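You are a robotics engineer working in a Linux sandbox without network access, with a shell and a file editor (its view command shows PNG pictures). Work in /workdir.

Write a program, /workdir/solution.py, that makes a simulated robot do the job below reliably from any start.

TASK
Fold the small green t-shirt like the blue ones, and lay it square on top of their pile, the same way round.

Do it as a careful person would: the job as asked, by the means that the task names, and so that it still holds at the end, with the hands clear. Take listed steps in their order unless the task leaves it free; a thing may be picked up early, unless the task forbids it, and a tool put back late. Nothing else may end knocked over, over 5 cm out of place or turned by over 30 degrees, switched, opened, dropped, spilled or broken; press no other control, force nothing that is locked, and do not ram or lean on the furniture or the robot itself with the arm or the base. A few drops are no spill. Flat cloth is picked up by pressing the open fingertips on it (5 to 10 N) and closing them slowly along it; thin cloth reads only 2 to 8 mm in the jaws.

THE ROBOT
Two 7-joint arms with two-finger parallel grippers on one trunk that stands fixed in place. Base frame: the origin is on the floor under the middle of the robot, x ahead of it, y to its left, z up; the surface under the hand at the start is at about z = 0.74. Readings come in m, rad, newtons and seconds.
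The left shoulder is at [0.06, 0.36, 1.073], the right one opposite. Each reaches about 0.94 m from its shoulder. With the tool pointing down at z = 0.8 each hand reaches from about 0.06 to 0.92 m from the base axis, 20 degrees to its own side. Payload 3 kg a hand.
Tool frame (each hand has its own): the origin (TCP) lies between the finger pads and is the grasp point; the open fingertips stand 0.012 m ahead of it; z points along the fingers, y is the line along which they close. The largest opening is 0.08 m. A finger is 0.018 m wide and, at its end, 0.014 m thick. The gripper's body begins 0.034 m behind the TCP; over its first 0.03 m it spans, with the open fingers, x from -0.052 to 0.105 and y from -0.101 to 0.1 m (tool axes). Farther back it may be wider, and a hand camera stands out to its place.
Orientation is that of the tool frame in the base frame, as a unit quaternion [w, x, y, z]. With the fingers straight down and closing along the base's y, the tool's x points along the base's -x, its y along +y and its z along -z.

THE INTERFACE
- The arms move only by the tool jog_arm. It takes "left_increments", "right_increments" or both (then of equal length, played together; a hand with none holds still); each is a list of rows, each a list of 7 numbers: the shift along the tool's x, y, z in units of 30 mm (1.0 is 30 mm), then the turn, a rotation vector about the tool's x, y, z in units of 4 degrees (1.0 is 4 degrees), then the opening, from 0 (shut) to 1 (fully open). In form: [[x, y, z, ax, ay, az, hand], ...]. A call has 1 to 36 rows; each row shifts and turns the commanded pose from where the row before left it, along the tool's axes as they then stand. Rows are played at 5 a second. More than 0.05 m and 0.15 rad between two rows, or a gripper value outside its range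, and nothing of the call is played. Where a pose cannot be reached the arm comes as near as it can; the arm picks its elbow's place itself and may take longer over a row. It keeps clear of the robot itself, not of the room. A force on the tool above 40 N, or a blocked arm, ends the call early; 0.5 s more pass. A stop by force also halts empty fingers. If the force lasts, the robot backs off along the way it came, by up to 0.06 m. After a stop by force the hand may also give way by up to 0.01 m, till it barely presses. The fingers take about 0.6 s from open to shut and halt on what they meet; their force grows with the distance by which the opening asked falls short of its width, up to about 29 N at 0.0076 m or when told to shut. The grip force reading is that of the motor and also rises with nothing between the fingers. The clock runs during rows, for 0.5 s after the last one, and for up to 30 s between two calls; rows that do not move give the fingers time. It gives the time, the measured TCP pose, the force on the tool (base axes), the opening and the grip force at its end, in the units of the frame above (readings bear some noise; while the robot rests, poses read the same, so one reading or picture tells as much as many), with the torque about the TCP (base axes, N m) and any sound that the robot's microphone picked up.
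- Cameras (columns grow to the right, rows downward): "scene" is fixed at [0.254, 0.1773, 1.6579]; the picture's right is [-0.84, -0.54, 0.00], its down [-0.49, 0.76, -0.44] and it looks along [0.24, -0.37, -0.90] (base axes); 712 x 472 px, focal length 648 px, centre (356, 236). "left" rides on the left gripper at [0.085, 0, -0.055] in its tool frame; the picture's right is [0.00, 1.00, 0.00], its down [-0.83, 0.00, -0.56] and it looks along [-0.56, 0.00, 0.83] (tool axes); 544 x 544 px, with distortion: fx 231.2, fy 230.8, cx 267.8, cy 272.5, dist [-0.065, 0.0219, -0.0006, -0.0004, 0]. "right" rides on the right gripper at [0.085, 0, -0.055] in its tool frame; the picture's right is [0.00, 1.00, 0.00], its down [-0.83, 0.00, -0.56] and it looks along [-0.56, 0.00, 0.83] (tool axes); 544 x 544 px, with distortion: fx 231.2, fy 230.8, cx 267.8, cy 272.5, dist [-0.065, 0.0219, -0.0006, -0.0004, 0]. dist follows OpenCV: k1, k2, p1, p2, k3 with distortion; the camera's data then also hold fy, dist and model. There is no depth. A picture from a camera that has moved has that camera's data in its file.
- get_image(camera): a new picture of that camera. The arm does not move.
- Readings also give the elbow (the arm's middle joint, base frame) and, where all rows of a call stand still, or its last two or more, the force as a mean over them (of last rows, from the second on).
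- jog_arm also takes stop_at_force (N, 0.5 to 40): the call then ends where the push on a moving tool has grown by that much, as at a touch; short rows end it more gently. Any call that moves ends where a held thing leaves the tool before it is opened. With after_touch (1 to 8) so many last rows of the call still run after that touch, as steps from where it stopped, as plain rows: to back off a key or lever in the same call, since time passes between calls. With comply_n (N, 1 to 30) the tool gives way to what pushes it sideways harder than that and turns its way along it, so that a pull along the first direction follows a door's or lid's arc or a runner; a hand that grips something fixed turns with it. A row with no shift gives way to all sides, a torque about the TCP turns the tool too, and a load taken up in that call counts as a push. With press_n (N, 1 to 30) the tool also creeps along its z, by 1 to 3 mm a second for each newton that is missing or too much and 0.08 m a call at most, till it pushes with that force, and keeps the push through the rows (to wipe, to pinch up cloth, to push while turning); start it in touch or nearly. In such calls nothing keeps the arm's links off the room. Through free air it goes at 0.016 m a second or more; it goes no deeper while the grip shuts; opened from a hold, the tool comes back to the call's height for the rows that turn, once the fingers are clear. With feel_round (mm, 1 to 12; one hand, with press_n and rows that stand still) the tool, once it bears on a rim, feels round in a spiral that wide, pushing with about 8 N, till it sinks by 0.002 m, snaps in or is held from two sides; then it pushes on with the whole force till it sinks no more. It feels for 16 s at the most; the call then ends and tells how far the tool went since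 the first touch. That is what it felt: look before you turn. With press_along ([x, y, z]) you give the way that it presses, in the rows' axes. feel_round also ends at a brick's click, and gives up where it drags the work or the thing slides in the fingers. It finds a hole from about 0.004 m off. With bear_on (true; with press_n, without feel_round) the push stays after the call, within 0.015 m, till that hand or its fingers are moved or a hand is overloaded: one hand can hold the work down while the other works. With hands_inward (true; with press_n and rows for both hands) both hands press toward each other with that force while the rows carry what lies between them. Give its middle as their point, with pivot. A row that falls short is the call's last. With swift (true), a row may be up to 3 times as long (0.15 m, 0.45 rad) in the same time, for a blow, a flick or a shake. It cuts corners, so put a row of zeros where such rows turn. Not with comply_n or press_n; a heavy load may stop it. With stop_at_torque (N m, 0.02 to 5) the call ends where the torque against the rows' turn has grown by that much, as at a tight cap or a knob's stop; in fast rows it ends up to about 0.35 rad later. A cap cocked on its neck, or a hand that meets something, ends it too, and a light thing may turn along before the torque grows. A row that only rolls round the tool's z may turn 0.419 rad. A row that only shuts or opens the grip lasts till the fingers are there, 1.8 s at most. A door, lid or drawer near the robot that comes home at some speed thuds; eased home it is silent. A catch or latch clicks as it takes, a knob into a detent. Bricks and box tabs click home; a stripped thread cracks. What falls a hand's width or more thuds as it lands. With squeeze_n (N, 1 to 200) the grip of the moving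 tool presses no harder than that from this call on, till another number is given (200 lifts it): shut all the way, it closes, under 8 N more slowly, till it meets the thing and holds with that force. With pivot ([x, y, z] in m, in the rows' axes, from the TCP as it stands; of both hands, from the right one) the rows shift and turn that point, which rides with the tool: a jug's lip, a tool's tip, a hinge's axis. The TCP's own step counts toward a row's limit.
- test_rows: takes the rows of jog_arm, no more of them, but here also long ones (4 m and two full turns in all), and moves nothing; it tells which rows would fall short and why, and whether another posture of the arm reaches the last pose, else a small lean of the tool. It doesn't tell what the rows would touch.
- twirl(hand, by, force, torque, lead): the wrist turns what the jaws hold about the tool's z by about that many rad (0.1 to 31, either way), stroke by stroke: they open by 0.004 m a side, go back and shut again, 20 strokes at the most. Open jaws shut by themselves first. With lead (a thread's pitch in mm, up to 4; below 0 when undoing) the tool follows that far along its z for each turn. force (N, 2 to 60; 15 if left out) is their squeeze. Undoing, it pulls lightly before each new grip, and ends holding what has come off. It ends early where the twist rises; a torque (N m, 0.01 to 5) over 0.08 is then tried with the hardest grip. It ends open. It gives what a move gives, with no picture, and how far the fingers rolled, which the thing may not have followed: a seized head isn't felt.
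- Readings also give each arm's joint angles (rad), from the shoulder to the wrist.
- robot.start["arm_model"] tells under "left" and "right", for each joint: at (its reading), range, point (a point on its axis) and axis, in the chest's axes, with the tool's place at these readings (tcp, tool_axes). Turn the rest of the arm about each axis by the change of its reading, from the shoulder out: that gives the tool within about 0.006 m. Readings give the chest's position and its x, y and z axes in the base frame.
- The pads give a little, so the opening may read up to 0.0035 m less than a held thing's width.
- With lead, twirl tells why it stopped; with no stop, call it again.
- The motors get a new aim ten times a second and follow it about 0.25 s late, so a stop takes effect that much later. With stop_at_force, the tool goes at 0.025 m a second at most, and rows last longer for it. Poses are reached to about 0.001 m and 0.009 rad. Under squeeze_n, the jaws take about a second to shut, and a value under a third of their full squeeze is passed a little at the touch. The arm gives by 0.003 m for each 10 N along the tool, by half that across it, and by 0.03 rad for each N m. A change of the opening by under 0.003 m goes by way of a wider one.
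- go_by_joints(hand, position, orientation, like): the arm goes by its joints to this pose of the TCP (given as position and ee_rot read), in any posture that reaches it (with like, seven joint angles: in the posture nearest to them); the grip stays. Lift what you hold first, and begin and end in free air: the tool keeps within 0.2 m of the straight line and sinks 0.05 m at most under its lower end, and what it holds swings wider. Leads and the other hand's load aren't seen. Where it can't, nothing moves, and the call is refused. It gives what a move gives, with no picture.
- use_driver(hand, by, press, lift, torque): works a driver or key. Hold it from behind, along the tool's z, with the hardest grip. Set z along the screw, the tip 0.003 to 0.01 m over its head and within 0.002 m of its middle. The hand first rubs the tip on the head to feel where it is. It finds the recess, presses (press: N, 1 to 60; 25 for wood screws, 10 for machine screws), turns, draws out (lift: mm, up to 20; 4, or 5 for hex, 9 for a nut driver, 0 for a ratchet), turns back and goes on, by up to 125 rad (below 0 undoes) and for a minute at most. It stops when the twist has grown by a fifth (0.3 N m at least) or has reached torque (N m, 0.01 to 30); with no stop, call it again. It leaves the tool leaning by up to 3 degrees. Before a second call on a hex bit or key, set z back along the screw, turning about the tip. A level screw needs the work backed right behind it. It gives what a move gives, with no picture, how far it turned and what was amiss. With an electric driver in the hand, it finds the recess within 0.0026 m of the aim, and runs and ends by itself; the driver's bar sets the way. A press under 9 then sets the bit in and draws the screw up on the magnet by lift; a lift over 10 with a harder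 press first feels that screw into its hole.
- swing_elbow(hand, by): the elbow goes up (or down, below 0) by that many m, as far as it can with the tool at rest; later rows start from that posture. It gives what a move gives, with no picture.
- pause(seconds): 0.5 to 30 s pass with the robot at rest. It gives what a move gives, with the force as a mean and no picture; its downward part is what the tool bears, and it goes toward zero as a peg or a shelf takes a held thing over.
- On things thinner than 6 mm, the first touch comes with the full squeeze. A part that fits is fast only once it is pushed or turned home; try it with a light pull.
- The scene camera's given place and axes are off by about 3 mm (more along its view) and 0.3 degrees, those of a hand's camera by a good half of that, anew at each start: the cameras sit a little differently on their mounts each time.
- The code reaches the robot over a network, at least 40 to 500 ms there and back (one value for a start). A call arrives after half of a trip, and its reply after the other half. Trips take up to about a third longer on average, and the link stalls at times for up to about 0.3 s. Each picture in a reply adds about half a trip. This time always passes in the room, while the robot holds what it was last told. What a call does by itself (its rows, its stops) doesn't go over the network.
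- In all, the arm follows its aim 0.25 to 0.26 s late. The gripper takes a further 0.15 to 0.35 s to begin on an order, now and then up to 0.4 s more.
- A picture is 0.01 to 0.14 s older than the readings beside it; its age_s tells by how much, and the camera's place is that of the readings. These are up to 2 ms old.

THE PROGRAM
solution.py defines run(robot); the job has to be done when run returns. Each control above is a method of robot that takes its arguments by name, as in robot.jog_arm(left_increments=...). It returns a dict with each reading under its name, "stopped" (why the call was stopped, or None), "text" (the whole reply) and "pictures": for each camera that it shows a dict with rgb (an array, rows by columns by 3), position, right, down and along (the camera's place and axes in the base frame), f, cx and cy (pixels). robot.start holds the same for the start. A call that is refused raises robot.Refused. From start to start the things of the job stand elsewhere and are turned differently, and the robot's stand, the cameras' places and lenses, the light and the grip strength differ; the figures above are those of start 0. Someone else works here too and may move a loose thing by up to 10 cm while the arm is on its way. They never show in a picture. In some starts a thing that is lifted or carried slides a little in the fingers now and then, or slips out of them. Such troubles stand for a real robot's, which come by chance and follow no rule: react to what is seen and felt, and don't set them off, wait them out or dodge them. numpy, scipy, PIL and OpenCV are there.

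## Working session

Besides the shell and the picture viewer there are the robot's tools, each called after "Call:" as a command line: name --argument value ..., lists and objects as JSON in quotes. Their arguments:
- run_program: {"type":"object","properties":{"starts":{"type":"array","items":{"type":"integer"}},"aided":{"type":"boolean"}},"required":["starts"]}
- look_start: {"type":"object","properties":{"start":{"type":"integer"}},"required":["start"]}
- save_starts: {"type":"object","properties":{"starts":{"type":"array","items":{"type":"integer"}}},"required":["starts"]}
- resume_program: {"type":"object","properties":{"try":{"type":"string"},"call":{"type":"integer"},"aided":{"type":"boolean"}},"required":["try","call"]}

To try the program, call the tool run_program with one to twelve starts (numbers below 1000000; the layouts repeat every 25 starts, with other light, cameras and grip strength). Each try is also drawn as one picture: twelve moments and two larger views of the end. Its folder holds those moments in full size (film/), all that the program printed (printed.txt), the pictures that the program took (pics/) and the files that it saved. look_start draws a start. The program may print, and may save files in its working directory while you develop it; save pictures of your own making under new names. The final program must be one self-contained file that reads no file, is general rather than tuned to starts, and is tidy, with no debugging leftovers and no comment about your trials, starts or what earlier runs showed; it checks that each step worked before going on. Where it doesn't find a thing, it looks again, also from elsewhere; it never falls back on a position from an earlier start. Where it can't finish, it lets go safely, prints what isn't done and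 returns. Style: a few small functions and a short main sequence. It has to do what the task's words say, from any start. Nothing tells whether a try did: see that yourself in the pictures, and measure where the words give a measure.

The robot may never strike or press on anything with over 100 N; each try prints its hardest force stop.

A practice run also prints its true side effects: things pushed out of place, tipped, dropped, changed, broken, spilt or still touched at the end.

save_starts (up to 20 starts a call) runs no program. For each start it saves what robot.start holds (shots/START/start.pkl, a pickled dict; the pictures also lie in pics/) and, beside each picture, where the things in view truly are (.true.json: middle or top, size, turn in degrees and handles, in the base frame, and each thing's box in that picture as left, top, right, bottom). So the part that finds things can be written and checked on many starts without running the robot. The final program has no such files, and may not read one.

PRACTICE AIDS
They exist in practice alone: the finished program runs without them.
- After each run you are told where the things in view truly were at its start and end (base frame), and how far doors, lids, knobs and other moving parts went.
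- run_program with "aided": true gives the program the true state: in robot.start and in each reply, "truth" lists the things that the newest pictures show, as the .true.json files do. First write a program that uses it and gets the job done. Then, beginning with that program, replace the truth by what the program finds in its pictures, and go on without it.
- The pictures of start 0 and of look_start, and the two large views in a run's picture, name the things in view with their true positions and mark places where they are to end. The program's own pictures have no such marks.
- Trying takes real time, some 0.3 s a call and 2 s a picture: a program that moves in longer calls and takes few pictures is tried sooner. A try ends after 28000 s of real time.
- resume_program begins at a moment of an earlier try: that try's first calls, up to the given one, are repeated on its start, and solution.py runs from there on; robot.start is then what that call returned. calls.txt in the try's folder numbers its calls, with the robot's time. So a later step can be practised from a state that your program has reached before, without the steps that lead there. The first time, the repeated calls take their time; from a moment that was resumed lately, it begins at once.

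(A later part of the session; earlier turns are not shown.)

View /workdir/dev/a.png

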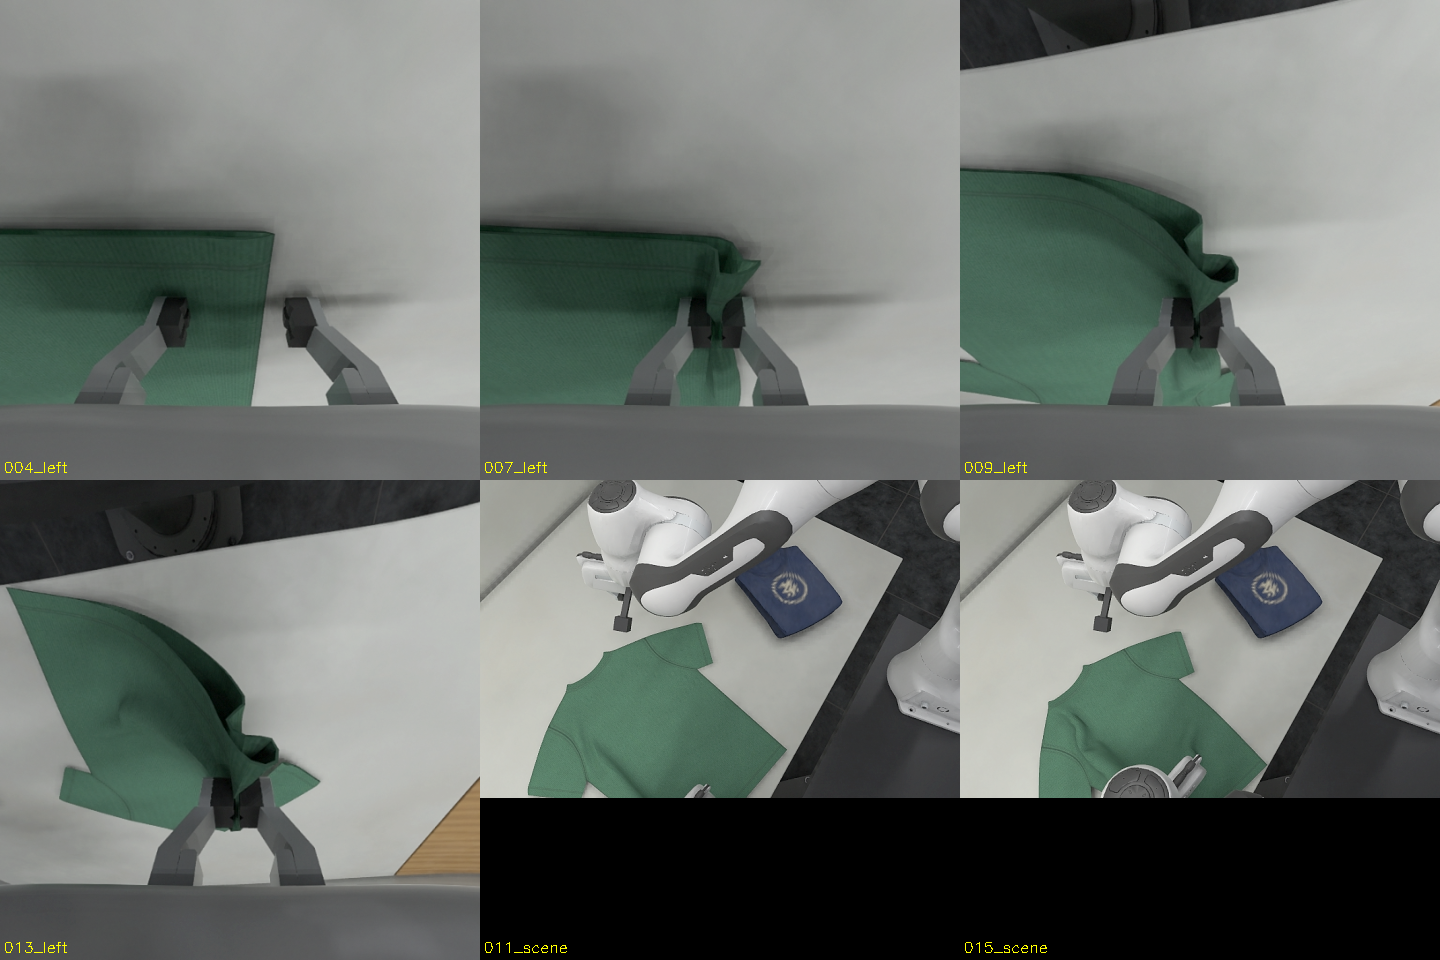

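```bash
cd /workdir; cat > dev/reach.py <<'E'
import pickle,json,numpy as np
for i in range(25):
    t=json.load(open(f'shots/{i}/pics/000_scene.true.json'))['things']
    C=np.array(t[0]['corners'])[:,:2]; c=np.array(t[0]['centre'][:2])
    hem=C[np.argsort(C[:,0])[:2]]; hem=hem[np.argsort(hem[:,1])]
    W=(hem[1]-hem[0])/np.linalg.norm(hem[1]-hem[0]); U=np.array([W[1],-W[0]]); o=hem.mean(0)+0.226*U
    P=lambda u,w:o+u*U+w*W
    L=np.array([.06,.36]);R=np.array([.06,-.36]); d=lambda a,b:np.linalg.norm(a-b)
    py=np.radians(t[1]['yaw']+90); pu=np.array([np.cos(py),np.sin(py)]); pw=np.array([-pu[1],pu[0]]); pc=np.array(t[1]['centre'][:2])
    print(i,'c',o.round(3),'yaw %.0f'%np.degrees(np.arctan2(U[1],U[0])),'pyaw %.0f'%np.degrees(py),
     '| Rfold L@hem %.2f R@slv %.2f-%.2f'%(d(P(-.195,-.155),L),d(P(.08,-.23),R),d(P(.08,.06),R)),
     '| Lfold R@hem %.2f L@slv %.2f-%.2f'%(d(P(-.195,.155),R),d(P(.08,.23),L),d(P(.08,-.06),L)),
     '| half L %.2f-%.2f R %.2f-%.2f'%(d(P(-.215,.065),L),d(P(.21,.065),L),d(P(-.215,-.065),R),d(P(.21,-.065),R)),
     '| pick %.2f'%d(P(0,0),R),'| pile near %.2f right %.2f far %.2f'%(d(pc-.1*pu,R),d(pc-.08*pw,R),d(pc+.16*pu,R)), 'gap %.2f'%d(P(.11,-.26),pc))
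E
python3 dev/reach.py
```

```text
0 c [0.49  0.049] yaw -8 pyaw -25 | Rfold L@hem 0.49 R@slv 0.51-0.69 | Lfold R@hem 0.64 L@slv 0.55-0.63 | half L 0.31-0.70 R 0.43-0.70 | pick 0.59 | pile near 0.27 right 0.34 far 0.51 gap 0.23
1 c [0.506 0.054] yaw -2 pyaw -25 | Rfold L@hem 0.52 R@slv 0.55-0.71 | Lfold R@hem 0.63 L@slv 0.54-0.64 | half L 0.33-0.70 R 0.42-0.74 | pick 0.61 | pile near 0.39 right 0.45 far 0.62 gap 0.14
2 c [0.537 0.006] yaw -4 pyaw 21 | Rfold L@hem 0.57 R@slv 0.56-0.70 | Lfold R@hem 0.61 L@slv 0.59-0.69 | half L 0.38-0.75 R 0.41-0.74 | pick 0.60 | pile near 0.30 right 0.42 far 0.52 gap 0.25
3 c [0.489 0.132] yaw 8 pyaw -21 | Rfold L@hem 0.48 R@slv 0.61-0.75 | Lfold R@hem 0.65 L@slv 0.47-0.59 | half L 0.28-0.64 R 0.46-0.79 | pick 0.65 | pile near 0.38 right 0.44 far 0.62 gap 0.25
4 c [ 0.553 -0.022] yaw 15 pyaw -8 | Rfold L@hem 0.67 R@slv 0.64-0.69 | Lfold R@hem 0.51 L@slv 0.53-0.72 | half L 0.46-0.73 R 0.37-0.78 | pick 0.60 | pile near 0.44 right 0.56 far 0.70 gap 0.32
5 c [0.578 0.1  ] yaw 16 pyaw 10 | Rfold L@hem 0.60 R@slv 0.71-0.79 | Lfold R@hem 0.62 L@slv 0.53-0.68 | half L 0.39-0.72 R 0.47-0.87 | pick 0.69 | pile near 0.33 right 0.45 far 0.58 gap 0.38
6 c [0.504 0.072] yaw -2 pyaw 9 | Rfold L@hem 0.50 R@slv 0.55-0.72 | Lfold R@hem 0.64 L@slv 0.53-0.63 | half L 0.32-0.69 R 0.44-0.74 | pick 0.62 | pile near 0.38 right 0.49 far 0.64 gap 0.14
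7 c [0.621 0.092] yaw -19 pyaw 3 | Rfold L@hem 0.48 R@slv 0.60-0.81 | Lfold R@hem 0.79 L@slv 0.72-0.71 | half L 0.40-0.83 R 0.57-0.80 | pick 0.72 | pile near 0.34 right 0.45 far 0.60 gap 0.23
8 c [0.537 0.049] yaw 16 pyaw -3 | Rfold L@hem 0.61 R@slv 0.65-0.73 | Lfold R@hem 0.56 L@slv 0.50-0.67 | half L 0.40-0.69 R 0.41-0.81 | pick 0.63 | pile near 0.25 right 0.36 far 0.51 gap 0.37
9 c [0.47  0.036] yaw -2 pyaw 9 | Rfold L@hem 0.52 R@slv 0.51-0.67 | Lfold R@hem 0.60 L@slv 0.51-0.62 | half L 0.32-0.68 R 0.39-0.70 | pick 0.57 | pile near 0.30 right 0.42 far 0.55 gap 0.19
10 c [0.654 0.182] yaw -12 pyaw 25 | Rfold L@hem 0.47 R@slv 0.69-0.90 | Lfold R@hem 0.85 L@slv 0.72-0.71 | half L 0.40-0.83 R 0.64-0.90 | pick 0.80 | pile near 0.52 right 0.64 far 0.75 gap 0.27
11 c [ 0.539 -0.025] yaw 3 pyaw -6 | Rfold L@hem 0.62 R@slv 0.58-0.68 | Lfold R@hem 0.55 L@slv 0.57-0.71 | half L 0.42-0.75 R 0.37-0.75 | pick 0.58 | pile near 0.39 right 0.51 far 0.65 gap 0.25
12 c [0.453 0.116] yaw 2 pyaw 20 | Rfold L@hem 0.45 R@slv 0.54-0.72 | Lfold R@hem 0.65 L@slv 0.47-0.56 | half L 0.26-0.63 R 0.44-0.73 | pick 0.62 | pile near 0.26 right 0.39 far 0.51 gap 0.27
13 c [0.496 0.005] yaw -6 pyaw -14 | Rfold L@hem 0.54 R@slv 0.51-0.67 | Lfold R@hem 0.60 L@slv 0.56-0.66 | half L 0.35-0.72 R 0.39-0.70 | pick 0.57 | pile near 0.37 right 0.47 far 0.63 gap 0.17
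14 c [0.479 0.   ] yaw 2 pyaw -27 | Rfold L@hem 0.57 R@slv 0.52-0.65 | Lfold R@hem 0.55 L@slv 0.51-0.65 | half L 0.36-0.69 R 0.35-0.70 | pick 0.55 | pile near 0.34 right 0.41 far 0.58 gap 0.21
15 c [ 0.54  -0.071] yaw 16 pyaw 33 | Rfold L@hem 0.72 R@slv 0.63-0.65 | Lfold R@hem 0.46 L@slv 0.53-0.74 | half L 0.50-0.73 R 0.34-0.75 | pick 0.56 | pile near 0.42 right 0.54 far 0.58 gap 0.33
16 c [0.592 0.106] yaw 7 pyaw -32 | Rfold L@hem 0.56 R@slv 0.68-0.81 | Lfold R@hem 0.68 L@slv 0.58-0.69 | half L 0.38-0.75 R 0.50-0.86 | pick 0.71 | pile near 0.50 right 0.54 far 0.72 gap 0.23
17 c [0.521 0.029] yaw -11 pyaw -1 | Rfold L@hem 0.51 R@slv 0.52-0.70 | Lfold R@hem 0.65 L@slv 0.60-0.67 | half L 0.35-0.75 R 0.44-0.71 | pick 0.60 | pile near 0.31 right 0.44 far 0.56 gap 0.28
18 c [0.48  0.042] yaw -1 pyaw -22 | Rfold L@hem 0.52 R@slv 0.53-0.68 | Lfold R@hem 0.60 L@slv 0.51-0.63 | half L 0.32-0.68 R 0.40-0.71 | pick 0.58 | pile near 0.28 right 0.37 far 0.53 gap 0.29
19 c [0.549 0.122] yaw 1 pyaw -9 | Rfold L@hem 0.49 R@slv 0.63-0.79 | Lfold R@hem 0.70 L@slv 0.57-0.64 | half L 0.33-0.72 R 0.50-0.82 | pick 0.69 | pile near 0.40 right 0.50 far 0.66 gap 0.29
20 c [0.537 0.007] yaw 14 pyaw -15 | Rfold L@hem 0.64 R@slv 0.63-0.70 | Lfold R@hem 0.53 L@slv 0.51-0.69 | half L 0.43-0.71 R 0.38-0.78 | pick 0.60 | pile near 0.24 right 0.33 far 0.49 gap 0.36
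21 c [0.464 0.032] yaw 2 pyaw 32 | Rfold L@hem 0.54 R@slv 0.52-0.66 | Lfold R@hem 0.58 L@slv 0.49-0.62 | half L 0.33-0.66 R 0.37-0.70 | pick 0.56 | pile near 0.42 right 0.55 far 0.63 gap 0.20
22 c [0.531 0.025] yaw 3 pyaw -1 | Rfold L@hem 0.57 R@slv 0.58-0.71 | Lfold R@hem 0.59 L@slv 0.55-0.68 | half L 0.38-0.73 R 0.40-0.76 | pick 0.61 | pile near 0.36 right 0.49 far 0.61 gap 0.32
23 c [0.516 0.073] yaw -6 pyaw -16 | Rfold L@hem 0.49 R@slv 0.55-0.73 | Lfold R@hem 0.67 L@slv 0.56-0.64 | half L 0.32-0.71 R 0.45-0.74 | pick 0.63 | pile near 0.26 right 0.34 far 0.51 gap 0.26
24 c [0.543 0.094] yaw -9 pyaw -31 | Rfold L@hem 0.47 R@slv 0.57-0.76 | Lfold R@hem 0.71 L@slv 0.60-0.65 | half L 0.33-0.74 R 0.50-0.77 | pick 0.66 | pile near 0.39 right 0.44 far 0.62 gap 0.23
```

```bash
cd /workdir; cat > dev/core.py <<'E'
import time
import cv2
import numpy as np
from scipy import optimize
from scipy.spatial.transform import Rotation

HANDS = ("left", "right")
TABLE = 0.74
TIP = 0.012
JAW = 0.08
CELL = 0.002
MAP_X, MAP_Y = np.meshgrid(np.arange(0.1, 1.1, CELL), np.arange(-0.85, 0.75, CELL), indexing="ij")
MAP = np.stack([MAP_X, MAP_Y], -1)
FINGER_ROW = 330


class Frame:
    """A place on the table: u runs toward the collar, w to its left."""

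    def __init__(self, origin, yaw):
        self.origin, self.yaw = np.asarray(origin, float), float(yaw)
        self.axes = np.array([[np.cos(yaw), np.sin(yaw)], [-np.sin(yaw), np.cos(yaw)]])

    def world(self, uw):
        return self.origin + np.asarray(uw) @ self.axes

    def local(self, xy):
        return (np.asarray(xy) - self.origin) @ self.axes.T

    def pose(self, u, w, height, turn=0.0, lean_u=0.0, lean_w=0.0):
        """Tool pose with the fingertips `height` over the table at (u, w); the wrist leans toward +u and +w."""
        lean = Rotation.from_rotvec([-lean_w, lean_u, 0])
        rot = Rotation.from_euler("z", self.yaw) * lean * Rotation.from_euler("zy", [0, np.pi])
        rot = rot * Rotation.from_euler("z", -turn)
        return np.append(self.world([u, w]), TABLE + height) - rot.apply([0, 0, TIP]), rot


class Arms:
    def __init__(self, robot):
        self.robot, self.state = robot, robot.start
        self.grip = {h: min(1.0, self.state[h + "_opening"] / JAW) * (self.state[h + "_grasp_force"] < 2) for h in HANDS}

    def pose(self, hand):
        return np.array(self.state[hand + "_position"]), Rotation.from_quat(np.roll(self.state[hand + "_ee_rot"], -1))

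    def rows(self, path, step, turn):
        now = {h: self.pose(h) for h in path[0]}
        grip = dict(self.grip)
        rows = {h + "_increments": [] for h in now}
        for stop in path:
            count = int(np.ceil(max(1, *(max(np.linalg.norm(stop[h][0] - p) / step, (r.inv() * stop[h][1]).magnitude() / turn)
                                         for h, (p, r) in now.items()))))
            for h, (p, r) in now.items():
                shift, spin = (stop[h][0] - p) / count, (r.inv() * stop[h][1]).as_rotvec() / count
                if len(stop[h]) > 2:
                    grip[h] = stop[h][2] / JAW
                for _ in range(count):
                    rows[h + "_increments"].append(np.r_[r.inv().apply(shift) / 0.03, np.degrees(spin) / 4, grip[h]].tolist())
                    r = r * Rotation.from_rotvec(spin)
            now = {h: stop[h][:2] for h in now}
        return rows

    def move(self, path, step=0.048, turn=0.145, **options):
        rows = self.rows(path, step, turn)
        for first in range(0, len(next(iter(rows.values()))), 36):
            part = {name: r[first:first + 36] for name, r in rows.items()}
            self.state = self.robot.jog_arm(**part, **options)
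            self.grip.update({h: part[h + "_increments"][-1][6] for h in path[0]})
            if self.state["stopped"]:
                print("STOP", self.state["stopped"])
                return False
        err = {h: np.linalg.norm(self.pose(h)[0] - path[-1][h][0]) for h in path[0]}
        if max(err.values()) > 0.008: print("SHORT", err, self.state["text"].split("chest axes")[-1])
        return max(err.values()) < 0.015

    def picture(self, camera):
        return self.robot.get_image(camera=camera)["pictures"][camera]

    def show(self, tag):
        s = self.state
        print(tag, "t=%.1f" % s["t"], time.strftime("%X"), *[f"| {h[0]} {s[h+'_position']} F{s[h+'_force']} o={s[h+'_opening']} g={s[h+'_grasp_force']}" for h in HANDS])


def project(pic, xy, z):
    """Pixel columns, rows and visibility of the points xy at height z."""
    d = np.concatenate([xy, np.full(xy.shape[:-1] + (1,), z)], -1) - pic["position"]
    depth = np.maximum(d @ pic["along"], 1e-3)
    x, y = d @ pic["right"] / depth, d @ pic["down"] / depth
    r2 = np.minimum(x * x + y * y, 4.0)
    k1, k2, p1, p2, k3 = pic.get("dist", np.zeros(5))
    gain = 1 + r2 * (k1 + r2 * (k2 + r2 * k3))
    col = pic["cx"] + pic["f"] * (x * gain + 2 * p1 * x * y + p2 * (r2 + 2 * x * x))
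    row = pic["cy"] + pic.get("fy", pic["f"]) * (y * gain + p1 * (r2 + 2 * y * y) + 2 * p2 * x * y)
    rows, cols = pic["rgb"].shape[:2]
    seen = (r2 < 4) & (col > 1) & (col < cols - 2) & (row > 1) & (row < (FINGER_ROW if "dist" in pic else rows - 2))
    return col.astype("f4"), row.astype("f4"), seen


def colour_mask(pic, colour):
    rgb = cv2.GaussianBlur(pic["rgb"], (0, 0), 0.8).astype("f4") + 4
    grey = (rgb.min(-1) > 0.75 * rgb.max(-1)) & (rgb.min(-1) > 90) & (rgb.max(-1) < 250)
    white = np.median(rgb[grey], 0) if grey.sum() > 500 else np.ones(3)
    r, g, b = np.moveaxis(rgb / (white / white.mean()), -1, 0)
    if colour == "green":
        return (g > 1.25 * r) & (g > 1.08 * b) & (g - r > 8)
    return (b > 1.35 * r) & (b > 1.2 * g) & (b - r > 8)


def top_view(pics, colour, z):
    """Map cells that every picture seeing them shows in that colour, and the cells seen at all."""
    mask, known = np.ones(MAP_X.shape, bool), np.zeros(MAP_X.shape, bool)
    for pic in pics:
        col, row, seen = project(pic, MAP, z)
        mask &= ~seen | (cv2.remap(colour_mask(pic, colour).astype("f4"), col, row, cv2.INTER_LINEAR) > 0.5)
        known |= seen
    return mask & known, known


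def largest_patch(mask):
    mask = cv2.morphologyEx(mask.astype("u1"), cv2.MORPH_OPEN, np.ones((3, 3), "u1"))
    mask = cv2.morphologyEx(mask, cv2.MORPH_CLOSE, np.ones((5, 5), "u1"))
    contours = cv2.findContours(mask, cv2.RETR_EXTERNAL, cv2.CHAIN_APPROX_NONE)[0]
    patch = np.zeros_like(mask)
    if contours:
        cv2.drawContours(patch, [max(contours, key=cv2.contourArea)], -1, 1, -1)
    return patch > 0


def outline(patch):
    cells = cv2.findContours(patch.astype("u1"), cv2.RETR_EXTERNAL, cv2.CHAIN_APPROX_NONE)[0][0][:, 0]
    return MAP[cells[:, 1], cells[:, 0]]


def distance_field(patch):
    """A function that gives the signed distance of points from the patch's edge."""
    from scipy import ndimage
    field = (ndimage.distance_transform_edt(~patch) - ndimage.distance_transform_edt(patch) + patch) * CELL
    return lambda xy: ndimage.map_coordinates(field, ((xy - MAP[0, 0]) / CELL).T, order=1, mode="nearest")


def fit_frame(residual, guess):
    fit = optimize.least_squares(lambda p: residual(Frame(p[:2], p[2])), [*guess.origin, guess.yaw],
                                 loss="cauchy", f_scale=0.004, diff_step=None, x_scale=[0.01, 0.01, 0.05])
    return Frame(fit.x[:2], fit.x[2]), np.mean(np.minimum(np.abs(fit.fun), 0.02))


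def flat_shirt(patch):
    """The frame on the shirt's line of symmetry, midway between hem and collar."""
    edge, distance, centre = outline(patch)[::4], distance_field(patch), MAP[patch].mean(0)
    mirrored = lambda f: distance(f.world(f.local(edge) * [1, -1]))
    yaw = min(np.radians(np.arange(-90, 90, 2)), key=lambda a: np.abs(mirrored(Frame(centre, a))).mean())
    frame, error = fit_frame(lambda f: np.append(mirrored(f), f.local(centre)[0]), Frame(centre, yaw))
    points = frame.local(edge)
    middle = (points[:, 0].min() + points[:, 0].max()) / 2
    sleeves = points[np.abs(points[:, 1]).argmax(), 0]
    return Frame(frame.world([middle, 0]), frame.yaw + np.pi * (sleeves < middle)), error


def box(patch):
    """Frame and size (length, width) of a roughly rectangular patch; u along its longer side."""
    edge = outline(patch)
    (x, y), (a, b), angle = cv2.minAreaRect(edge.astype("f4"))
    yaw = (np.radians(angle) + (a < b) * np.pi / 2 + np.pi / 2) % np.pi - np.pi / 2
    frame = Frame((x, y), yaw)
    length, width = max(a, b), min(a, b)
    p = frame.local(edge)
    fits = [np.polyfit(*p[(np.abs(p[:, 0]) < 0.36 * length) & (side * p[:, 1] > 0.25 * width)].T, 1) for side in (1, -1)]
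    slope, offset = np.mean(fits, 0)
    frame = Frame(frame.world([0, offset]), yaw + np.arctan(slope))
    p = frame.local(edge)
    low, high = p[:, 0].min(), p[:, 0].max()
    return Frame(frame.world([(low + high) / 2, 0]), frame.yaw), high - low, fits[0][1] - fits[1][1]


def look_pose(xy, height=0.36):
    return (*Frame(xy, 0).pose(0.04, 0, height, lean_u=0.2), )


def debug_view(name, pics, frame, z, half=0.3):
    a = half - (np.arange(int(2 * half / 0.001)) + 0.5) * 0.001
    xy = frame.world(np.stack(np.meshgrid(a, a, indexing="ij"), -1))
    out = []
    for pic in pics:
        col, row, seen = project(pic, xy, z)
        im = (255 * (cv2.remap(pic["rgb"], col, row, cv2.INTER_CUBIC) / 255.) ** 0.75).astype("u1")
        for k in range(-10, 11):
            p = int(round((half - k * 0.05) / 0.001))
            if 0 <= p < len(a): im[p, ::6] = im[::6, p] = (255, 255, 0) if k else (255, 0, 0)
        out.append(im)
    cv2.imwrite(name + ".png", np.hstack(out)[..., ::-1])
E
cat > dev/t1.py <<'E'
import sys; sys.path.insert(0,'dev')
from core import *
import pickle,json
ims=[]
for i in range(25):
    s=pickle.load(open(f'shots/{i}/start.pkl','rb')); t=json.load(open(f'shots/{i}/pics/000_scene.true.json'))['things']
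    row=[]
    for c in ('scene','left','right'):
        p=s['pictures'][c]; im=p['rgb'].copy(); im[colour_mask(p,'green')]=(0,255,0); im[colour_mask(p,'blue')]=(255,0,255)
        row.append(cv2.resize(im,(200 if c=='scene' else 133,133),interpolation=cv2.INTER_AREA))
    ims.append(np.hstack(row))
    if i in (1,2,6,23):
        t0=time.time(); m,k=top_view([s['pictures']['scene']],'green',0.743); f,e=flat_shirt(largest_patch(m)); print(i,f.origin,np.degrees(f.yaw),e,time.time()-t0)
    if i in (0,5):
        m,k=top_view([s['pictures']['scene']],'blue',0.775); f,l,w=box(largest_patch(m)); print(i,f.origin,np.degrees(f.yaw),l,w,t[1])
ims+=[ims[0]*0]*2
cv2.imwrite('dev/a.png',np.vstack([np.hstack(ims[k:k+3]) for k in range(0,27,3)])[...,::-1])
f=Frame((0.5,0),0.1)
for kw in ({},{'turn':1.57},{'lean_u':.3},{'lean_w':.3}):
    p,r=f.pose(0,0,0,**kw); print(kw,p.round(3),r.as_matrix().T.round(2).tolist())
E
python3 dev/t1.py
```

```text
0 [ 0.42298171 -0.38449853] -25.570188163390945 0.21793689900180085 0.183688217545249 {'name': 'folded blue t-shirt', 'centre': [0.419, -0.398, 0.771], 'size': [0.189, 0.229, 0.021], 'yaw': -115.0, 'tilt': 0, 'foot_top_z': [0.761, 0.782], 'box': [383, 97, 538, 230]}
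1 [0.49673268 0.05489304] -1.6208294379110715 0.0028710629277110896 0.3246638774871826
2 [0.53469907 0.0083137 ] -3.7378912349500664 0.004743398780207134 0.2987699508666992
5 [ 0.4834767  -0.37216394] 9.652448573767128 0.21646937119314907 0.1873664051096342 {'name': 'folded blue t-shirt', 'centre': [0.485, -0.384, 0.771], 'size': [0.189, 0.229, 0.021], 'yaw': -80.0, 'tilt': 0, 'foot_top_z': [0.761, 0.782], 'box': [466, 91, 634, 238]}
6 [0.5056527  0.07251527] -1.453911861028592 0.0027944584173755847 0.29535365104675293
23 [0.506339   0.06696684] -5.295599146991 0.0015485231452166401 0.33355236053466797
{} [ 0.5   -0.     0.752] [[-1.0, -0.1, -0.0], [-0.1, 1.0, 0.0], [0.0, 0.0, -1.0]]
{'turn': 1.57} [ 0.5   -0.     0.752] [[0.1, -1.0, -0.0], [-1.0, -0.1, -0.0], [0.0, 0.0, -1.0]]
{'lean_u': 0.3} [0.504 0.    0.751] [[-0.95, -0.1, 0.3], [-0.1, 1.0, 0.0], [-0.29, -0.03, -0.96]]
{'lean_w': 0.3} [0.5   0.004 0.751] [[-1.0, -0.1, -0.0], [-0.1, 0.95, -0.3], [0.03, -0.29, -0.96]]
```

View /workdir/dev/a.png

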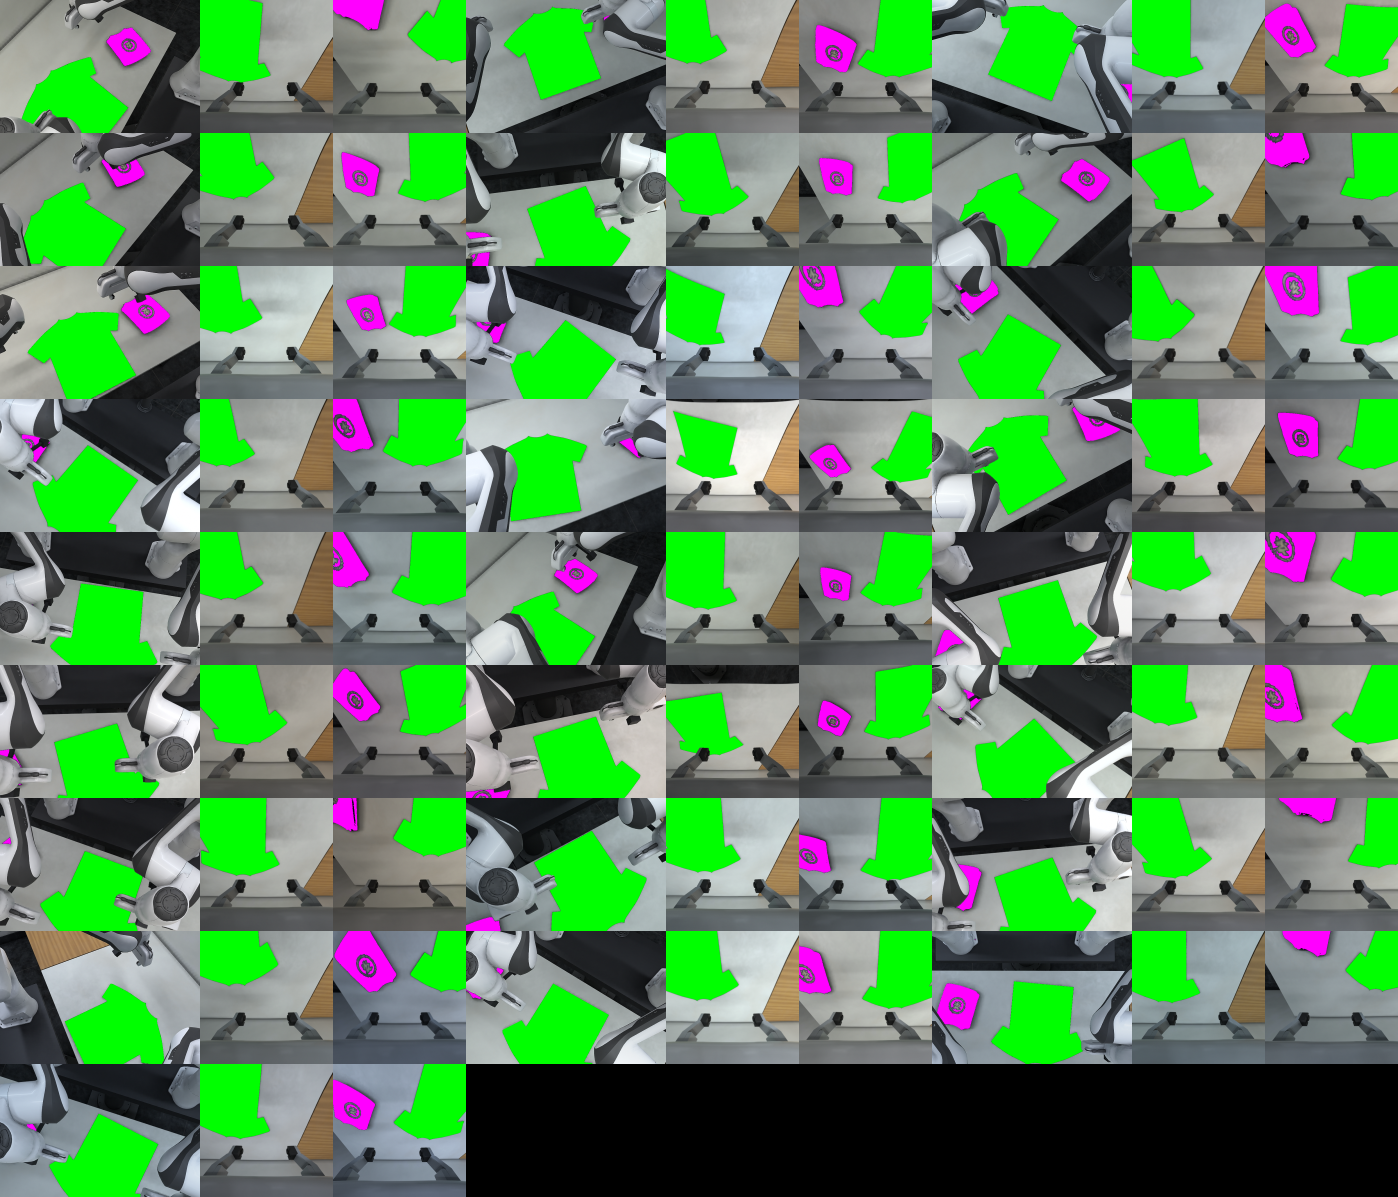

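```bash
cd /workdir; cat > dev/e2.py <<'E'
def test(a,tag,path):
    rows=a.rows(path,0.2,0.5)
    try: r=a.robot.test_rows(**rows); print(tag,'->',r['text'][:400].replace('\n',' / '))
    except Exception as e: print(tag,'EXC',e)
def run(robot):
    a=Arms(robot)
    m,_=top_view([robot.start['pictures']['left']],'green',0.743); c=MAP[m].mean(0)
    c=np.array(robot.start['truth'][0]['centre'][:2])
    a.move([{'left':look_pose(c+[0,0.15]),'right':look_pose(c-[0,0.15])}]); a.show('look')
    pics=[a.picture(h) for h in HANDS]
    t0=time.time()
    m,k=top_view(pics,'green',0.743); f,e=flat_shirt(largest_patch(m)); print(f.origin,np.degrees(f.yaw),e,time.time()-t0)
    p=f.local(outline(largest_patch(m))); print(p.min(0),p.max(0))
    debug_view('flat',pics,f,0.743)
    for s,near,far in((-1,'left','right'),(1,'right','left')):
        test(a,f'side{s}',[{near:f.pose(-0.2,s*0.155,h),far:f.pose(0.085,s*0.23,h)} for h in(0.1,0.003)]+[{near:f.pose(-0.2,s*0.02,h),far:f.pose(0.085,-s*0.06,h)} for h in(0.01,0.1)])
    for w,lean in((0.065,0),(0.055,0),(0.055,0.15),(0.055,0.3),(0.045,0.3)):
        test(a,f'hem w{w} lean{lean}',[{'left':f.pose(u,w,h,-np.pi/2,0,lean),'right':f.pose(u,-w,h,np.pi/2,0,-lean)} for u,h in((-0.21,0.15),(-0.21,0.003),(0,0.2),(0.2,0.02))])
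    w,lean=0.055,0.3
    a.move([{'left':f.pose(u,w,h,-np.pi/2,0,lean),'right':f.pose(u,-w,h,np.pi/2,0,-lean)} for u,h in((-0.21,0.05),)]); a.show('hem'); print(a.state['text'])
    a.picture('scene')
E
cat dev/core.py dev/e2.py > solution.py
```

```text
(no output)
```

Call:
run_program --starts '[2,12,1]' --aided true

```text
start 2: the program ran to its end; ended at 7 s after 12 calls; force stops 0; side effects: none; picture: runs/005_start2/film.png
truly, at the start (base frame, m): small green t-shirt middle [0.542, 0.006, 0.742]; folded blue t-shirt middle [0.433, -0.423, 0.771], turned -69.0 degrees; folded blue t-shirt middle [0.441, -0.414, 0.75], turned -71.0 degrees
truly, at the end (base frame, m): small green t-shirt middle [0.542, 0.006, 0.742]; folded blue t-shirt middle [0.441, -0.414, 0.75], turned -71.0 degrees; folded blue t-shirt middle [0.433, -0.423, 0.771], turned -69.0 degrees
look t=1.5 17:55:19 | l [0.583, 0.1549, 1.1131] F[-0.8, 0.1, -0.8] o=0.08 g=0.0 | r [0.5846, -0.1437, 1.1127] F[-0.5, 1.0, 0.2] o=0.0802 g=0.1
[0.53116145 0.00158008] -3.8282667153507752 0.0007924407069958397 0.47924113273620605
[-0.22004323 -0.25479793] [0.22004323 0.25287719]
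side-1 -> every row is in reach
side1 -> every row is in reach
hem w0.065 lean0 -> every row is in reach
hem w0.055 lean0 -> every row is in reach
hem w0.055 lean0.15 -> every row is in reach
hem w0.055 lean0.3 -> every row is in reach
hem w0.045 lean0.3 -> every row is in reach
hem t=7.2 17:55:37 | l [0.3256, 0.0737, 0.8018] F[-0.1, -1.0, -0.1] o=0.08 g=0.1 | r [0.3169, -0.0424, 0.8009] F[0.4, -0.2, 0.6] o=0.0802 g=0.0
t: 7.2
left_position: [0.3256, 0.0737, 0.8018]
left_ee_rot: [0.104, 0.722, 0.675, -0.111]
left_force: [-0.1, -1.0, -0.1]
left_wrist_torque: [-0.01, 0.03, 0.0]
left_opening: 0.08
left_grasp_force: 0.1
left_joint angles: [-0.155, 0.354, 0.916, 2.82, 0.379, -0.094, -1.316]
left_elbow: [0.2232, 0.3202, 1.3508]
right_position: [0.3169, -0.0424, 0.8009]
right_ee_rot: [0.111, -0.675, 0.722, 0.103]
right_force: [0.4, -0.2, 0.6]
right_wrist_torque: [0.01, -0.01, -0.01]
right_opening: 0.0802
right_grasp_force: 0.0
right_joint angles: [0.134, 0.374, 0.85, 2.697, 1.026, -0.129, -1.627]
right_elbow: [0.2176, -0.2781, 1.3478]
left joints allow a turn about the tool's z of: [3.665, 0.0]
right joints allow a turn about the tool's z of: [0.0, -4.014]
chest position: [0.0002, -0.0002, 1.0731]
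chest axes: [[1.0, 0.0, -0.0001], [0.0, 1.0, 0.0001], [0.0001, -0.0001, 1.0]]

start 12: the program ran to its end; ended at 11 s after 12 calls; force stops 0; side effects: none; picture: runs/005_start12/film.png
truly, at the start (base frame, m): small green t-shirt middle [0.458, 0.116, 0.742]; folded blue t-shirt middle [0.414, -0.361, 0.771], turned -70.0 degrees; folded blue t-shirt middle [0.423, -0.352, 0.75], turned -72.0 degrees
truly, at the end (base frame, m): small green t-shirt middle [0.458, 0.116, 0.742]; folded blue t-shirt middle [0.423, -0.352, 0.75], turned -72.0 degrees; folded blue t-shirt middle [0.414, -0.361, 0.771], turned -70.0 degrees
look t=1.8 17:55:17 | l [0.4999, 0.2656, 1.1127] F[0.0, -0.3, 0.4] o=0.0802 g=0.1 | r [0.499, -0.0341, 1.1117] F[-0.2, -0.6, -0.8] o=0.0801 g=0.0
[0.45027395 0.11576639] 1.6864451170889485 0.0006300425446379201 0.5487115383148193
[-0.22128582 -0.2552397 ] [0.22140353 0.25312885]
side-1 -> every row is in reach
side1 -> every row is in reach
hem w0.065 lean0 -> right hand would fall short: row 6 (row 6: the arm would meet the other arm; short by 0.038 m and 0.0 rad; another posture of the arm reaches the last pose)
hem w0.055 lean0 -> left hand would fall short: row 4, 5, 6 (row 4: the arm would meet the robot's body; short by 0.012 m and 0.052 rad; another posture of the arm reaches the last pose)
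hem w0.055 lean0.15 -> left hand would fall short: row 4, 5, 6, 7 (row 4: joint 2, 4 at its end (1 is at the shoulder); short by 0.021 m and 0.087 rad; another posture of the arm reaches the last pose) / right hand would fall short: row 6 (row 6: the arm would meet the other arm; short by 0.038 m and 0.0 rad; another posture of the arm reaches the last pose)
hem w0.055 lean0.3 -> left hand would fall short: row 4, 5, 6 (row 4: joint 2, 4 at its end (1 is at the shoulder); short by 0.05 m and 0.227 rad; another posture of the arm reaches the last pose)
hem w0.045 lean0.3 -> left hand would fall short: row 4, 5, 6 (row 4: joint 2, 4 at its end (1 is at the shoulder); short by 0.046 m and 0.209 rad; another posture of the arm reaches the last pose)
hem t=10.6 17:55:43 | l [0.2375, 0.168, 0.802] F[0.9, -0.5, 0.6] o=0.0802 g=0.1 | r [0.2428, 0.0522, 0.8039] F[-0.5, 0.3, -0.5] o=0.0801 g=0.1
t: 10.6
left_position: [0.2375, 0.168, 0.802]
left_ee_rot: [0.107, 0.689, 0.709, -0.107]
left_force: [0.9, -0.5, 0.6]
left_wrist_torque: [0.0, -0.02, 0.03]
left_opening: 0.0802
left_grasp_force: 0.1
left_joint angles: [-0.726, -0.138, 1.772, 2.964, 1.979, 0.302, -2.436]
left_elbow: [0.0682, 0.2586, 1.3821]
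right_position: [0.2428, 0.0522, 0.8039]
right_ee_rot: [-0.105, 0.708, -0.69, -0.109]
right_force: [-0.5, 0.3, -0.5]
right_wrist_torque: [0.03, -0.06, -0.02]
right_opening: 0.0801
right_grasp_force: 0.1
right_joint angles: [0.609, 0.36, 0.562, 2.67, 0.41, -0.119, -0.897]
right_elbow: [0.1786, -0.2235, 1.3458]
left joints allow a turn about the tool's z of: [1.396, -4.538]
right joints allow a turn about the tool's z of: [1.396, -4.189]
chest position: [-0.0, 0.0, 1.0729]
chest axes: [[1.0, 0.0, 0.0001], [0.0, 1.0, 0.0], [-0.0001, 0.0, 1.0]]

start 1: the program ran to its end; ended at 12 s after 12 calls; force stops 0; side effects: none; picture: runs/005_start1/film.png
truly, at the start (base frame, m): small green t-shirt middle [0.511, 0.053, 0.742]; folded blue t-shirt middle [0.537, -0.328, 0.771], turned -115.0 degrees; folded blue t-shirt middle [0.546, -0.324, 0.75], turned -117.0 degrees
truly, at the end (base frame, m): small green t-shirt middle [0.511, 0.053, 0.742]; folded blue t-shirt middle [0.537, -0.328, 0.771], turned -115.0 degrees; folded blue t-shirt middle [0.546, -0.324, 0.75], turned -117.0 degrees
look t=1.9 17:55:21 | l [0.5532, 0.2037, 1.1117] F[-0.1, 0.7, -0.4] o=0.0801 g=0.1 | r [0.553, -0.0969, 1.1119] F[0.2, -0.1, 0.0] o=0.08 g=0.1
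[0.49980618 0.05164312] -1.746406379929272 0.0010210246219658132 0.4745955467224121
[-0.22079975 -0.2542871 ] [0.22079975 0.25196547]
side-1 -> every row is in reach
side1 -> every row is in reach
hem w0.065 lean0 -> every row is in reach
hem w0.055 lean0 -> every row is in reach
hem w0.055 lean0.15 -> every row is in reach
hem w0.055 lean0.3 -> left hand would fall short: row 5, 6 (row 5: the arm would meet the other arm; short by 0.035 m and 0.0 rad; another posture of the arm reaches the last pose)
hem w0.045 lean0.3 -> left hand would fall short: row 5, 7, 8, 9 (row 5: the arm would meet the other arm; short by 0.04 m and 0.0 rad; another posture of the arm reaches the last pose)
hem t=11.3 17:55:47 | l [0.291, 0.1144, 0.8021] F[0.4, 0.3, -0.7] o=0.0801 g=0.0 | r [0.2879, -0.0032, 0.8017] F[0.9, 0.0, 0.3] o=0.08 g=0.0
t: 11.3
left_position: [0.291, 0.1144, 0.8021]
left_ee_rot: [0.105, 0.709, 0.689, -0.109]
left_force: [0.4, 0.3, -0.7]
left_wrist_torque: [0.01, -0.02, 0.02]
left_opening: 0.0801
left_grasp_force: 0.0
left_joint angles: [2.745, -0.349, -2.019, 2.978, 0.38, -0.194, -1.307]
left_elbow: [0.2201, 0.3458, 1.357]
right_position: [0.2879, -0.0032, 0.8017]
right_ee_rot: [0.105, -0.688, 0.71, 0.102]
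right_force: [0.9, 0.0, 0.3]
right_wrist_torque: [0.02, 0.03, 0.0]
right_opening: 0.08
right_grasp_force: 0.0
right_joint angles: [0.36, 0.353, 0.716, 2.7, 0.773, -0.119, -1.306]
right_elbow: [0.1985, -0.2468, 1.3476]
left joints allow a turn about the tool's z of: [2.793, -0.698]
right joints allow a turn about the tool's z of: [0.524, -4.014]
chest position: [0.0004, -0.0001, 1.073]
chest axes: [[1.0, 0.0, -0.0002], [0.0, 1.0, 0.0001], [0.0002, -0.0001, 1.0]]
```

```bash
cd /workdir; ls runs; for d in $(ls -d runs/* | tail -3); do echo $d; grep -v "^left_\|^right_\|^chest" $d/printed.txt; done
```

```text
002_start1
004_start0
005_start1
005_start12
005_start2
runs/005_start1
look t=1.9 17:55:21 | l [0.5532, 0.2037, 1.1117] F[-0.1, 0.7, -0.4] o=0.0801 g=0.1 | r [0.553, -0.0969, 1.1119] F[0.2, -0.1, 0.0] o=0.08 g=0.1
[0.49980618 0.05164312] -1.746406379929272 0.0010210246219658132 0.4745955467224121
[-0.22079975 -0.2542871 ] [0.22079975 0.25196547]
side-1 -> every row is in reach
side1 -> every row is in reach
hem w0.065 lean0 -> every row is in reach
hem w0.055 lean0 -> every row is in reach
hem w0.055 lean0.15 -> every row is in reach
hem w0.055 lean0.3 -> left hand would fall short: row 5, 6 (row 5: the arm would meet the other arm; short by 0.035 m and 0.0 rad; another posture of the arm reaches the last pose)
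hem w0.045 lean0.3 -> left hand would fall short: row 5, 7, 8, 9 (row 5: the arm would meet the other arm; short by 0.04 m and 0.0 rad; another posture of the arm reaches the last pose)
hem t=11.3 17:55:47 | l [0.291, 0.1144, 0.8021] F[0.4, 0.3, -0.7] o=0.0801 g=0.0 | r [0.2879, -0.0032, 0.8017] F[0.9, 0.0, 0.3] o=0.08 g=0.0
t: 11.3
left joints allow a turn about the tool's z of: [2.793, -0.698]
right joints allow a turn about the tool's z of: [0.524, -4.014]
runs/005_start12
look t=1.8 17:55:17 | l [0.4999, 0.2656, 1.1127] F[0.0, -0.3, 0.4] o=0.0802 g=0.1 | r [0.499, -0.0341, 1.1117] F[-0.2, -0.6, -0.8] o=0.0801 g=0.0
[0.45027395 0.11576639] 1.6864451170889485 0.0006300425446379201 0.5487115383148193
[-0.22128582 -0.2552397 ] [0.22140353 0.25312885]
side-1 -> every row is in reach
side1 -> every row is in reach
hem w0.065 lean0 -> right hand would fall short: row 6 (row 6: the arm would meet the other arm; short by 0.038 m and 0.0 rad; another posture of the arm reaches the last pose)
hem w0.055 lean0 -> left hand would fall short: row 4, 5, 6 (row 4: the arm would meet the robot's body; short by 0.012 m and 0.052 rad; another posture of the arm reaches the last pose)
hem w0.055 lean0.15 -> left hand would fall short: row 4, 5, 6, 7 (row 4: joint 2, 4 at its end (1 is at the shoulder); short by 0.021 m and 0.087 rad; another posture of the arm reaches the last pose) / right hand would fall short: row 6 (row 6: the arm would meet the other arm; short by 0.038 m and 0.0 rad; another posture of the arm reaches the last pose)
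hem w0.055 lean0.3 -> left hand would fall short: row 4, 5, 6 (row 4: joint 2, 4 at its end (1 is at the shoulder); short by 0.05 m and 0.227 rad; another posture of the arm reaches the last pose)
hem w0.045 lean0.3 -> left hand would fall short: row 4, 5, 6 (row 4: joint 2, 4 at its end (1 is at the shoulder); short by 0.046 m and 0.209 rad; another posture of the arm reaches the last pose)
hem t=10.6 17:55:43 | l [0.2375, 0.168, 0.802] F[0.9, -0.5, 0.6] o=0.0802 g=0.1 | r [0.2428, 0.0522, 0.8039] F[-0.5, 0.3, -0.5] o=0.0801 g=0.1
t: 10.6
left joints allow a turn about the tool's z of: [1.396, -4.538]
right joints allow a turn about the tool's z of: [1.396, -4.189]
runs/005_start2
look t=1.5 17:55:19 | l [0.583, 0.1549, 1.1131] F[-0.8, 0.1, -0.8] o=0.08 g=0.0 | r [0.5846, -0.1437, 1.1127] F[-0.5, 1.0, 0.2] o=0.0802 g=0.1
[0.53116145 0.00158008] -3.8282667153507752 0.0007924407069958397 0.47924113273620605
[-0.22004323 -0.25479793] [0.22004323 0.25287719]
side-1 -> every row is in reach
side1 -> every row is in reach
hem w0.065 lean0 -> every row is in reach
hem w0.055 lean0 -> every row is in reach
hem w0.055 lean0.15 -> every row is in reach
hem w0.055 lean0.3 -> every row is in reach
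hem w0.045 lean0.3 -> every row is in reach
hem t=7.2 17:55:37 | l [0.3256, 0.0737, 0.8018] F[-0.1, -1.0, -0.1] o=0.08 g=0.1 | r [0.3169, -0.0424, 0.8009] F[0.4, -0.2, 0.6] o=0.0802 g=0.0
t: 7.2
left joints allow a turn about the tool's z of: [3.665, 0.0]
right joints allow a turn about the tool's z of: [0.0, -4.014]
```

```bash
cd /workdir; cat > dev/e3.py <<'E'
import os
def variant():
    for k in range(100):
        try: os.close(os.open(f'/tmp/var_{RUN}_{k}',os.O_CREAT|os.O_EXCL)); return k
        except FileExistsError: pass
RUN='e3a'
GAP=0.01
class Grip:
    def __init__(s,frame,edge,inward,bite,turn=0.0,lean_w=0.0,gap=GAP):
        s.frame,s.edge,s.inward,s.bite,s.turn,s.lean_w,s.gap=frame,np.array(edge,float),np.array(inward,float),bite,turn,lean_w,gap
    def pose(s,along,height):
        return s.frame.pose(*(s.edge+along*s.inward),height,s.turn,0,s.lean_w)
def pinch(a,grips,floor=0.003,force=7):
    a.move([{h:(*g.pose((g.bite-g.gap)/2,z),g.bite+g.gap) for h,g in grips.items()} for z in(0.07,floor+0.004)]); a.show('over')
    n=6; path=[]
    for k in range(-3,n+3):
        stop={}
        for h,g in grips.items():
            p,r=a.pose(h); span=g.bite+g.gap
            stop[h]=(p+np.append(g.inward@g.frame.axes,0)*(span/2-0.002)*np.clip((k-0.5)/n,0,1)+[0,0,-0.0002*(k+4)],r,span*(1-np.clip((k+1)/n,0,1)))
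        path.append(stop)
    a.move(path,press_n=force); a.show('pinched')
def fold(a,grips,spans,land,k=0.8,tag=''):
    def at(th):
        return {h:g.pose(g.bite+spans[h]*(1-np.cos(th))/2,0.003+land[h]*th/np.pi+k*spans[h]/2*np.sin(th)) for h,g in grips.items()}
    N=14
    a.move([at(np.pi*i/N) for i in range(1,N//2+1)],step=0.03); a.show('top')
    for h in HANDS: a.picture(h)
    a.move([at(np.pi*i/N) for i in range(N//2+1,N+1)],step=0.03); a.show('down')
    for h in HANDS: a.picture(h)
    end=lambda d,z,o:{h:(*g.pose(g.bite+spans[h]+d,0.003+land[h]+z),o) for h,g in grips.items()}
    a.move([end(0,0,0.025),end(0.002,0,0.025),end(0.004,0.0,0.025),end(0.02,0.003,0.025),end(0.035,0.015,0.025),end(0.04,0.1,0.025)]); a.show('released')
def look(a,c,z=0.743):
    a.move([{'left':(*look_pose(c+[0,0.15]),0.06),'right':(*look_pose(c-[0,0.15]),0.06)}]); a.show('look')
    pics=[a.picture(h) for h in HANDS]
    return pics,largest_patch(top_view(pics,'green',z)[0])
def run(robot):
    V=variant(); print('VARIANT',V)
    a=Arms(robot)
    c=np.array(robot.start['truth'][0]['centre'][:2])
    pile=[t for t in robot.start['truth'] if 'blue' in t['name']]; pile=max(pile,key=lambda t:t['centre'][2]); pile=Frame(pile['centre'][:2],np.radians(pile['yaw']+90))
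    pics,patch=look(a,c); f,e=flat_shirt(patch); T=f.local(outline(patch))
    hem=T[:,0].min(); half=np.abs(T[(T[:,0]>hem+0.02)&(T[:,0]<hem+0.12),1]).mean()+0.001
    tip=np.abs(T[np.abs(T[:,1])>np.abs(T[:,1]).max()-0.005]).mean(0); print(hem,half,tip)
    bite=[0.025,0.025,0.035,0.018][V%4]; k=[0.8,0.8,0.95,0.65][V%4]
    for s,near,far in((-1,'left','right'),(1,'right','left')):
        su=tip[0]-(0.01 if V%4!=1 else 0.04)
        sw=np.abs(T[np.abs(T[:,0]-su)<0.003,1]).max()
        grips={near:Grip(f,(hem+0.025,s*half),(0,-s),bite),far:Grip(f,(su,s*sw),(0,-s),bite+0.005)}
        spans={h:2*(abs(g.edge[1])-g.bite)-0.19 for h,g in grips.items()}
        pinch(a,grips)
        fold(a,grips,spans,{near:0.008,far:0.01+0.004*(s>0)},k)
        pics,patch=look(a,f.origin); D=distance_field(patch)
        keep=T[((T[:,1]>-0.05) if s<0 else (np.abs(T[:,1])<0.06))][::3]
        f2,e=fit_frame(lambda q:D(q.world(keep)),f); print('moved',f.local(f2.origin),np.degrees(f2.yaw-f.yaw),e)
        debug_view(f'side{s}',pics,f,0.748)
        if s<0: f=f2
    f,L,W=box(patch); print('strip',f.origin,np.degrees(f.yaw),L,W)
    grips={'left':Grip(f,(-L/2,0.055),(1,0),0.03,-np.pi/2,0.1),'right':Grip(f,(-L/2,-0.055),(1,0),0.03,np.pi/2,-0.1)}
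    pinch(a,grips,0.008)
    fold(a,grips,{h:L-0.02-0.06 for h in HANDS},{h:0.018 for h in HANDS},0.8)
    pics,patch=look(a,f.world([0.1,0]),0.752); p,L,W=box(patch); print('packet',p.origin,np.degrees(p.yaw),L,W)
    debug_view('packet',pics,p,0.755,0.2)
    g=Grip(p,(0,W/2),(0,-1),[0.04,0.04,0.05,0.03][V%4],gap=0.015)
    a.move([{'left':look_pose(p.origin+[-0.05,0.35],0.25),'right':(*g.pose(0.012,0.15),0.06)}])
    pinch(a,{'right':g},0.02,9); a.picture('right'); a.picture('left')
    r=W-g.bite
    a.move([{'right':g.pose(g.bite+r*(1-np.cos(t)),0.005+r*np.sin(t))} for t in np.linspace(0,np.pi/2,8)[1:]]+[{'right':g.pose(W,r+0.04)}],step=0.03); a.show('hang')
    for c in('left','right','scene'): a.picture(c)
    top=0.042
    a.move([{'right':pile.pose(0,0.16,r+0.03)},{'right':pile.pose(0,0.06,r+0.03)}],step=0.03); a.show('at pile')
    for c in('left','right','scene'): a.picture(c)
    end=-W/2+g.bite
    a.move([{'right':pile.pose(0,0.06+(end-0.06)*np.sin(t),top+0.015+(r+0.015-top)*np.cos(t),0,0,-0.5*t/(np.pi/2))} for t in np.linspace(0,np.pi/2,9)[1:]],step=0.03); a.show('laid')
    for c in('right','scene'): a.picture(c)
    e=lambda d,z:{'right':(*pile.pose(0,end-d,top+0.015+z,0,0,-0.5),0.04)}
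    a.move([e(0,0),e(.002,0),e(.004,0),e(0.03,0.008),e(0.05,0.03),e(0.06,0.1),{'right':(*look_pose(pile.origin,0.3),0.06)}]); a.show('done')
    debug_view('final',[a.picture('right'),a.picture('scene')],pile,0.795,0.2)
E
cat dev/core.py dev/e3.py > solution.py
```

```text
(no output)
```

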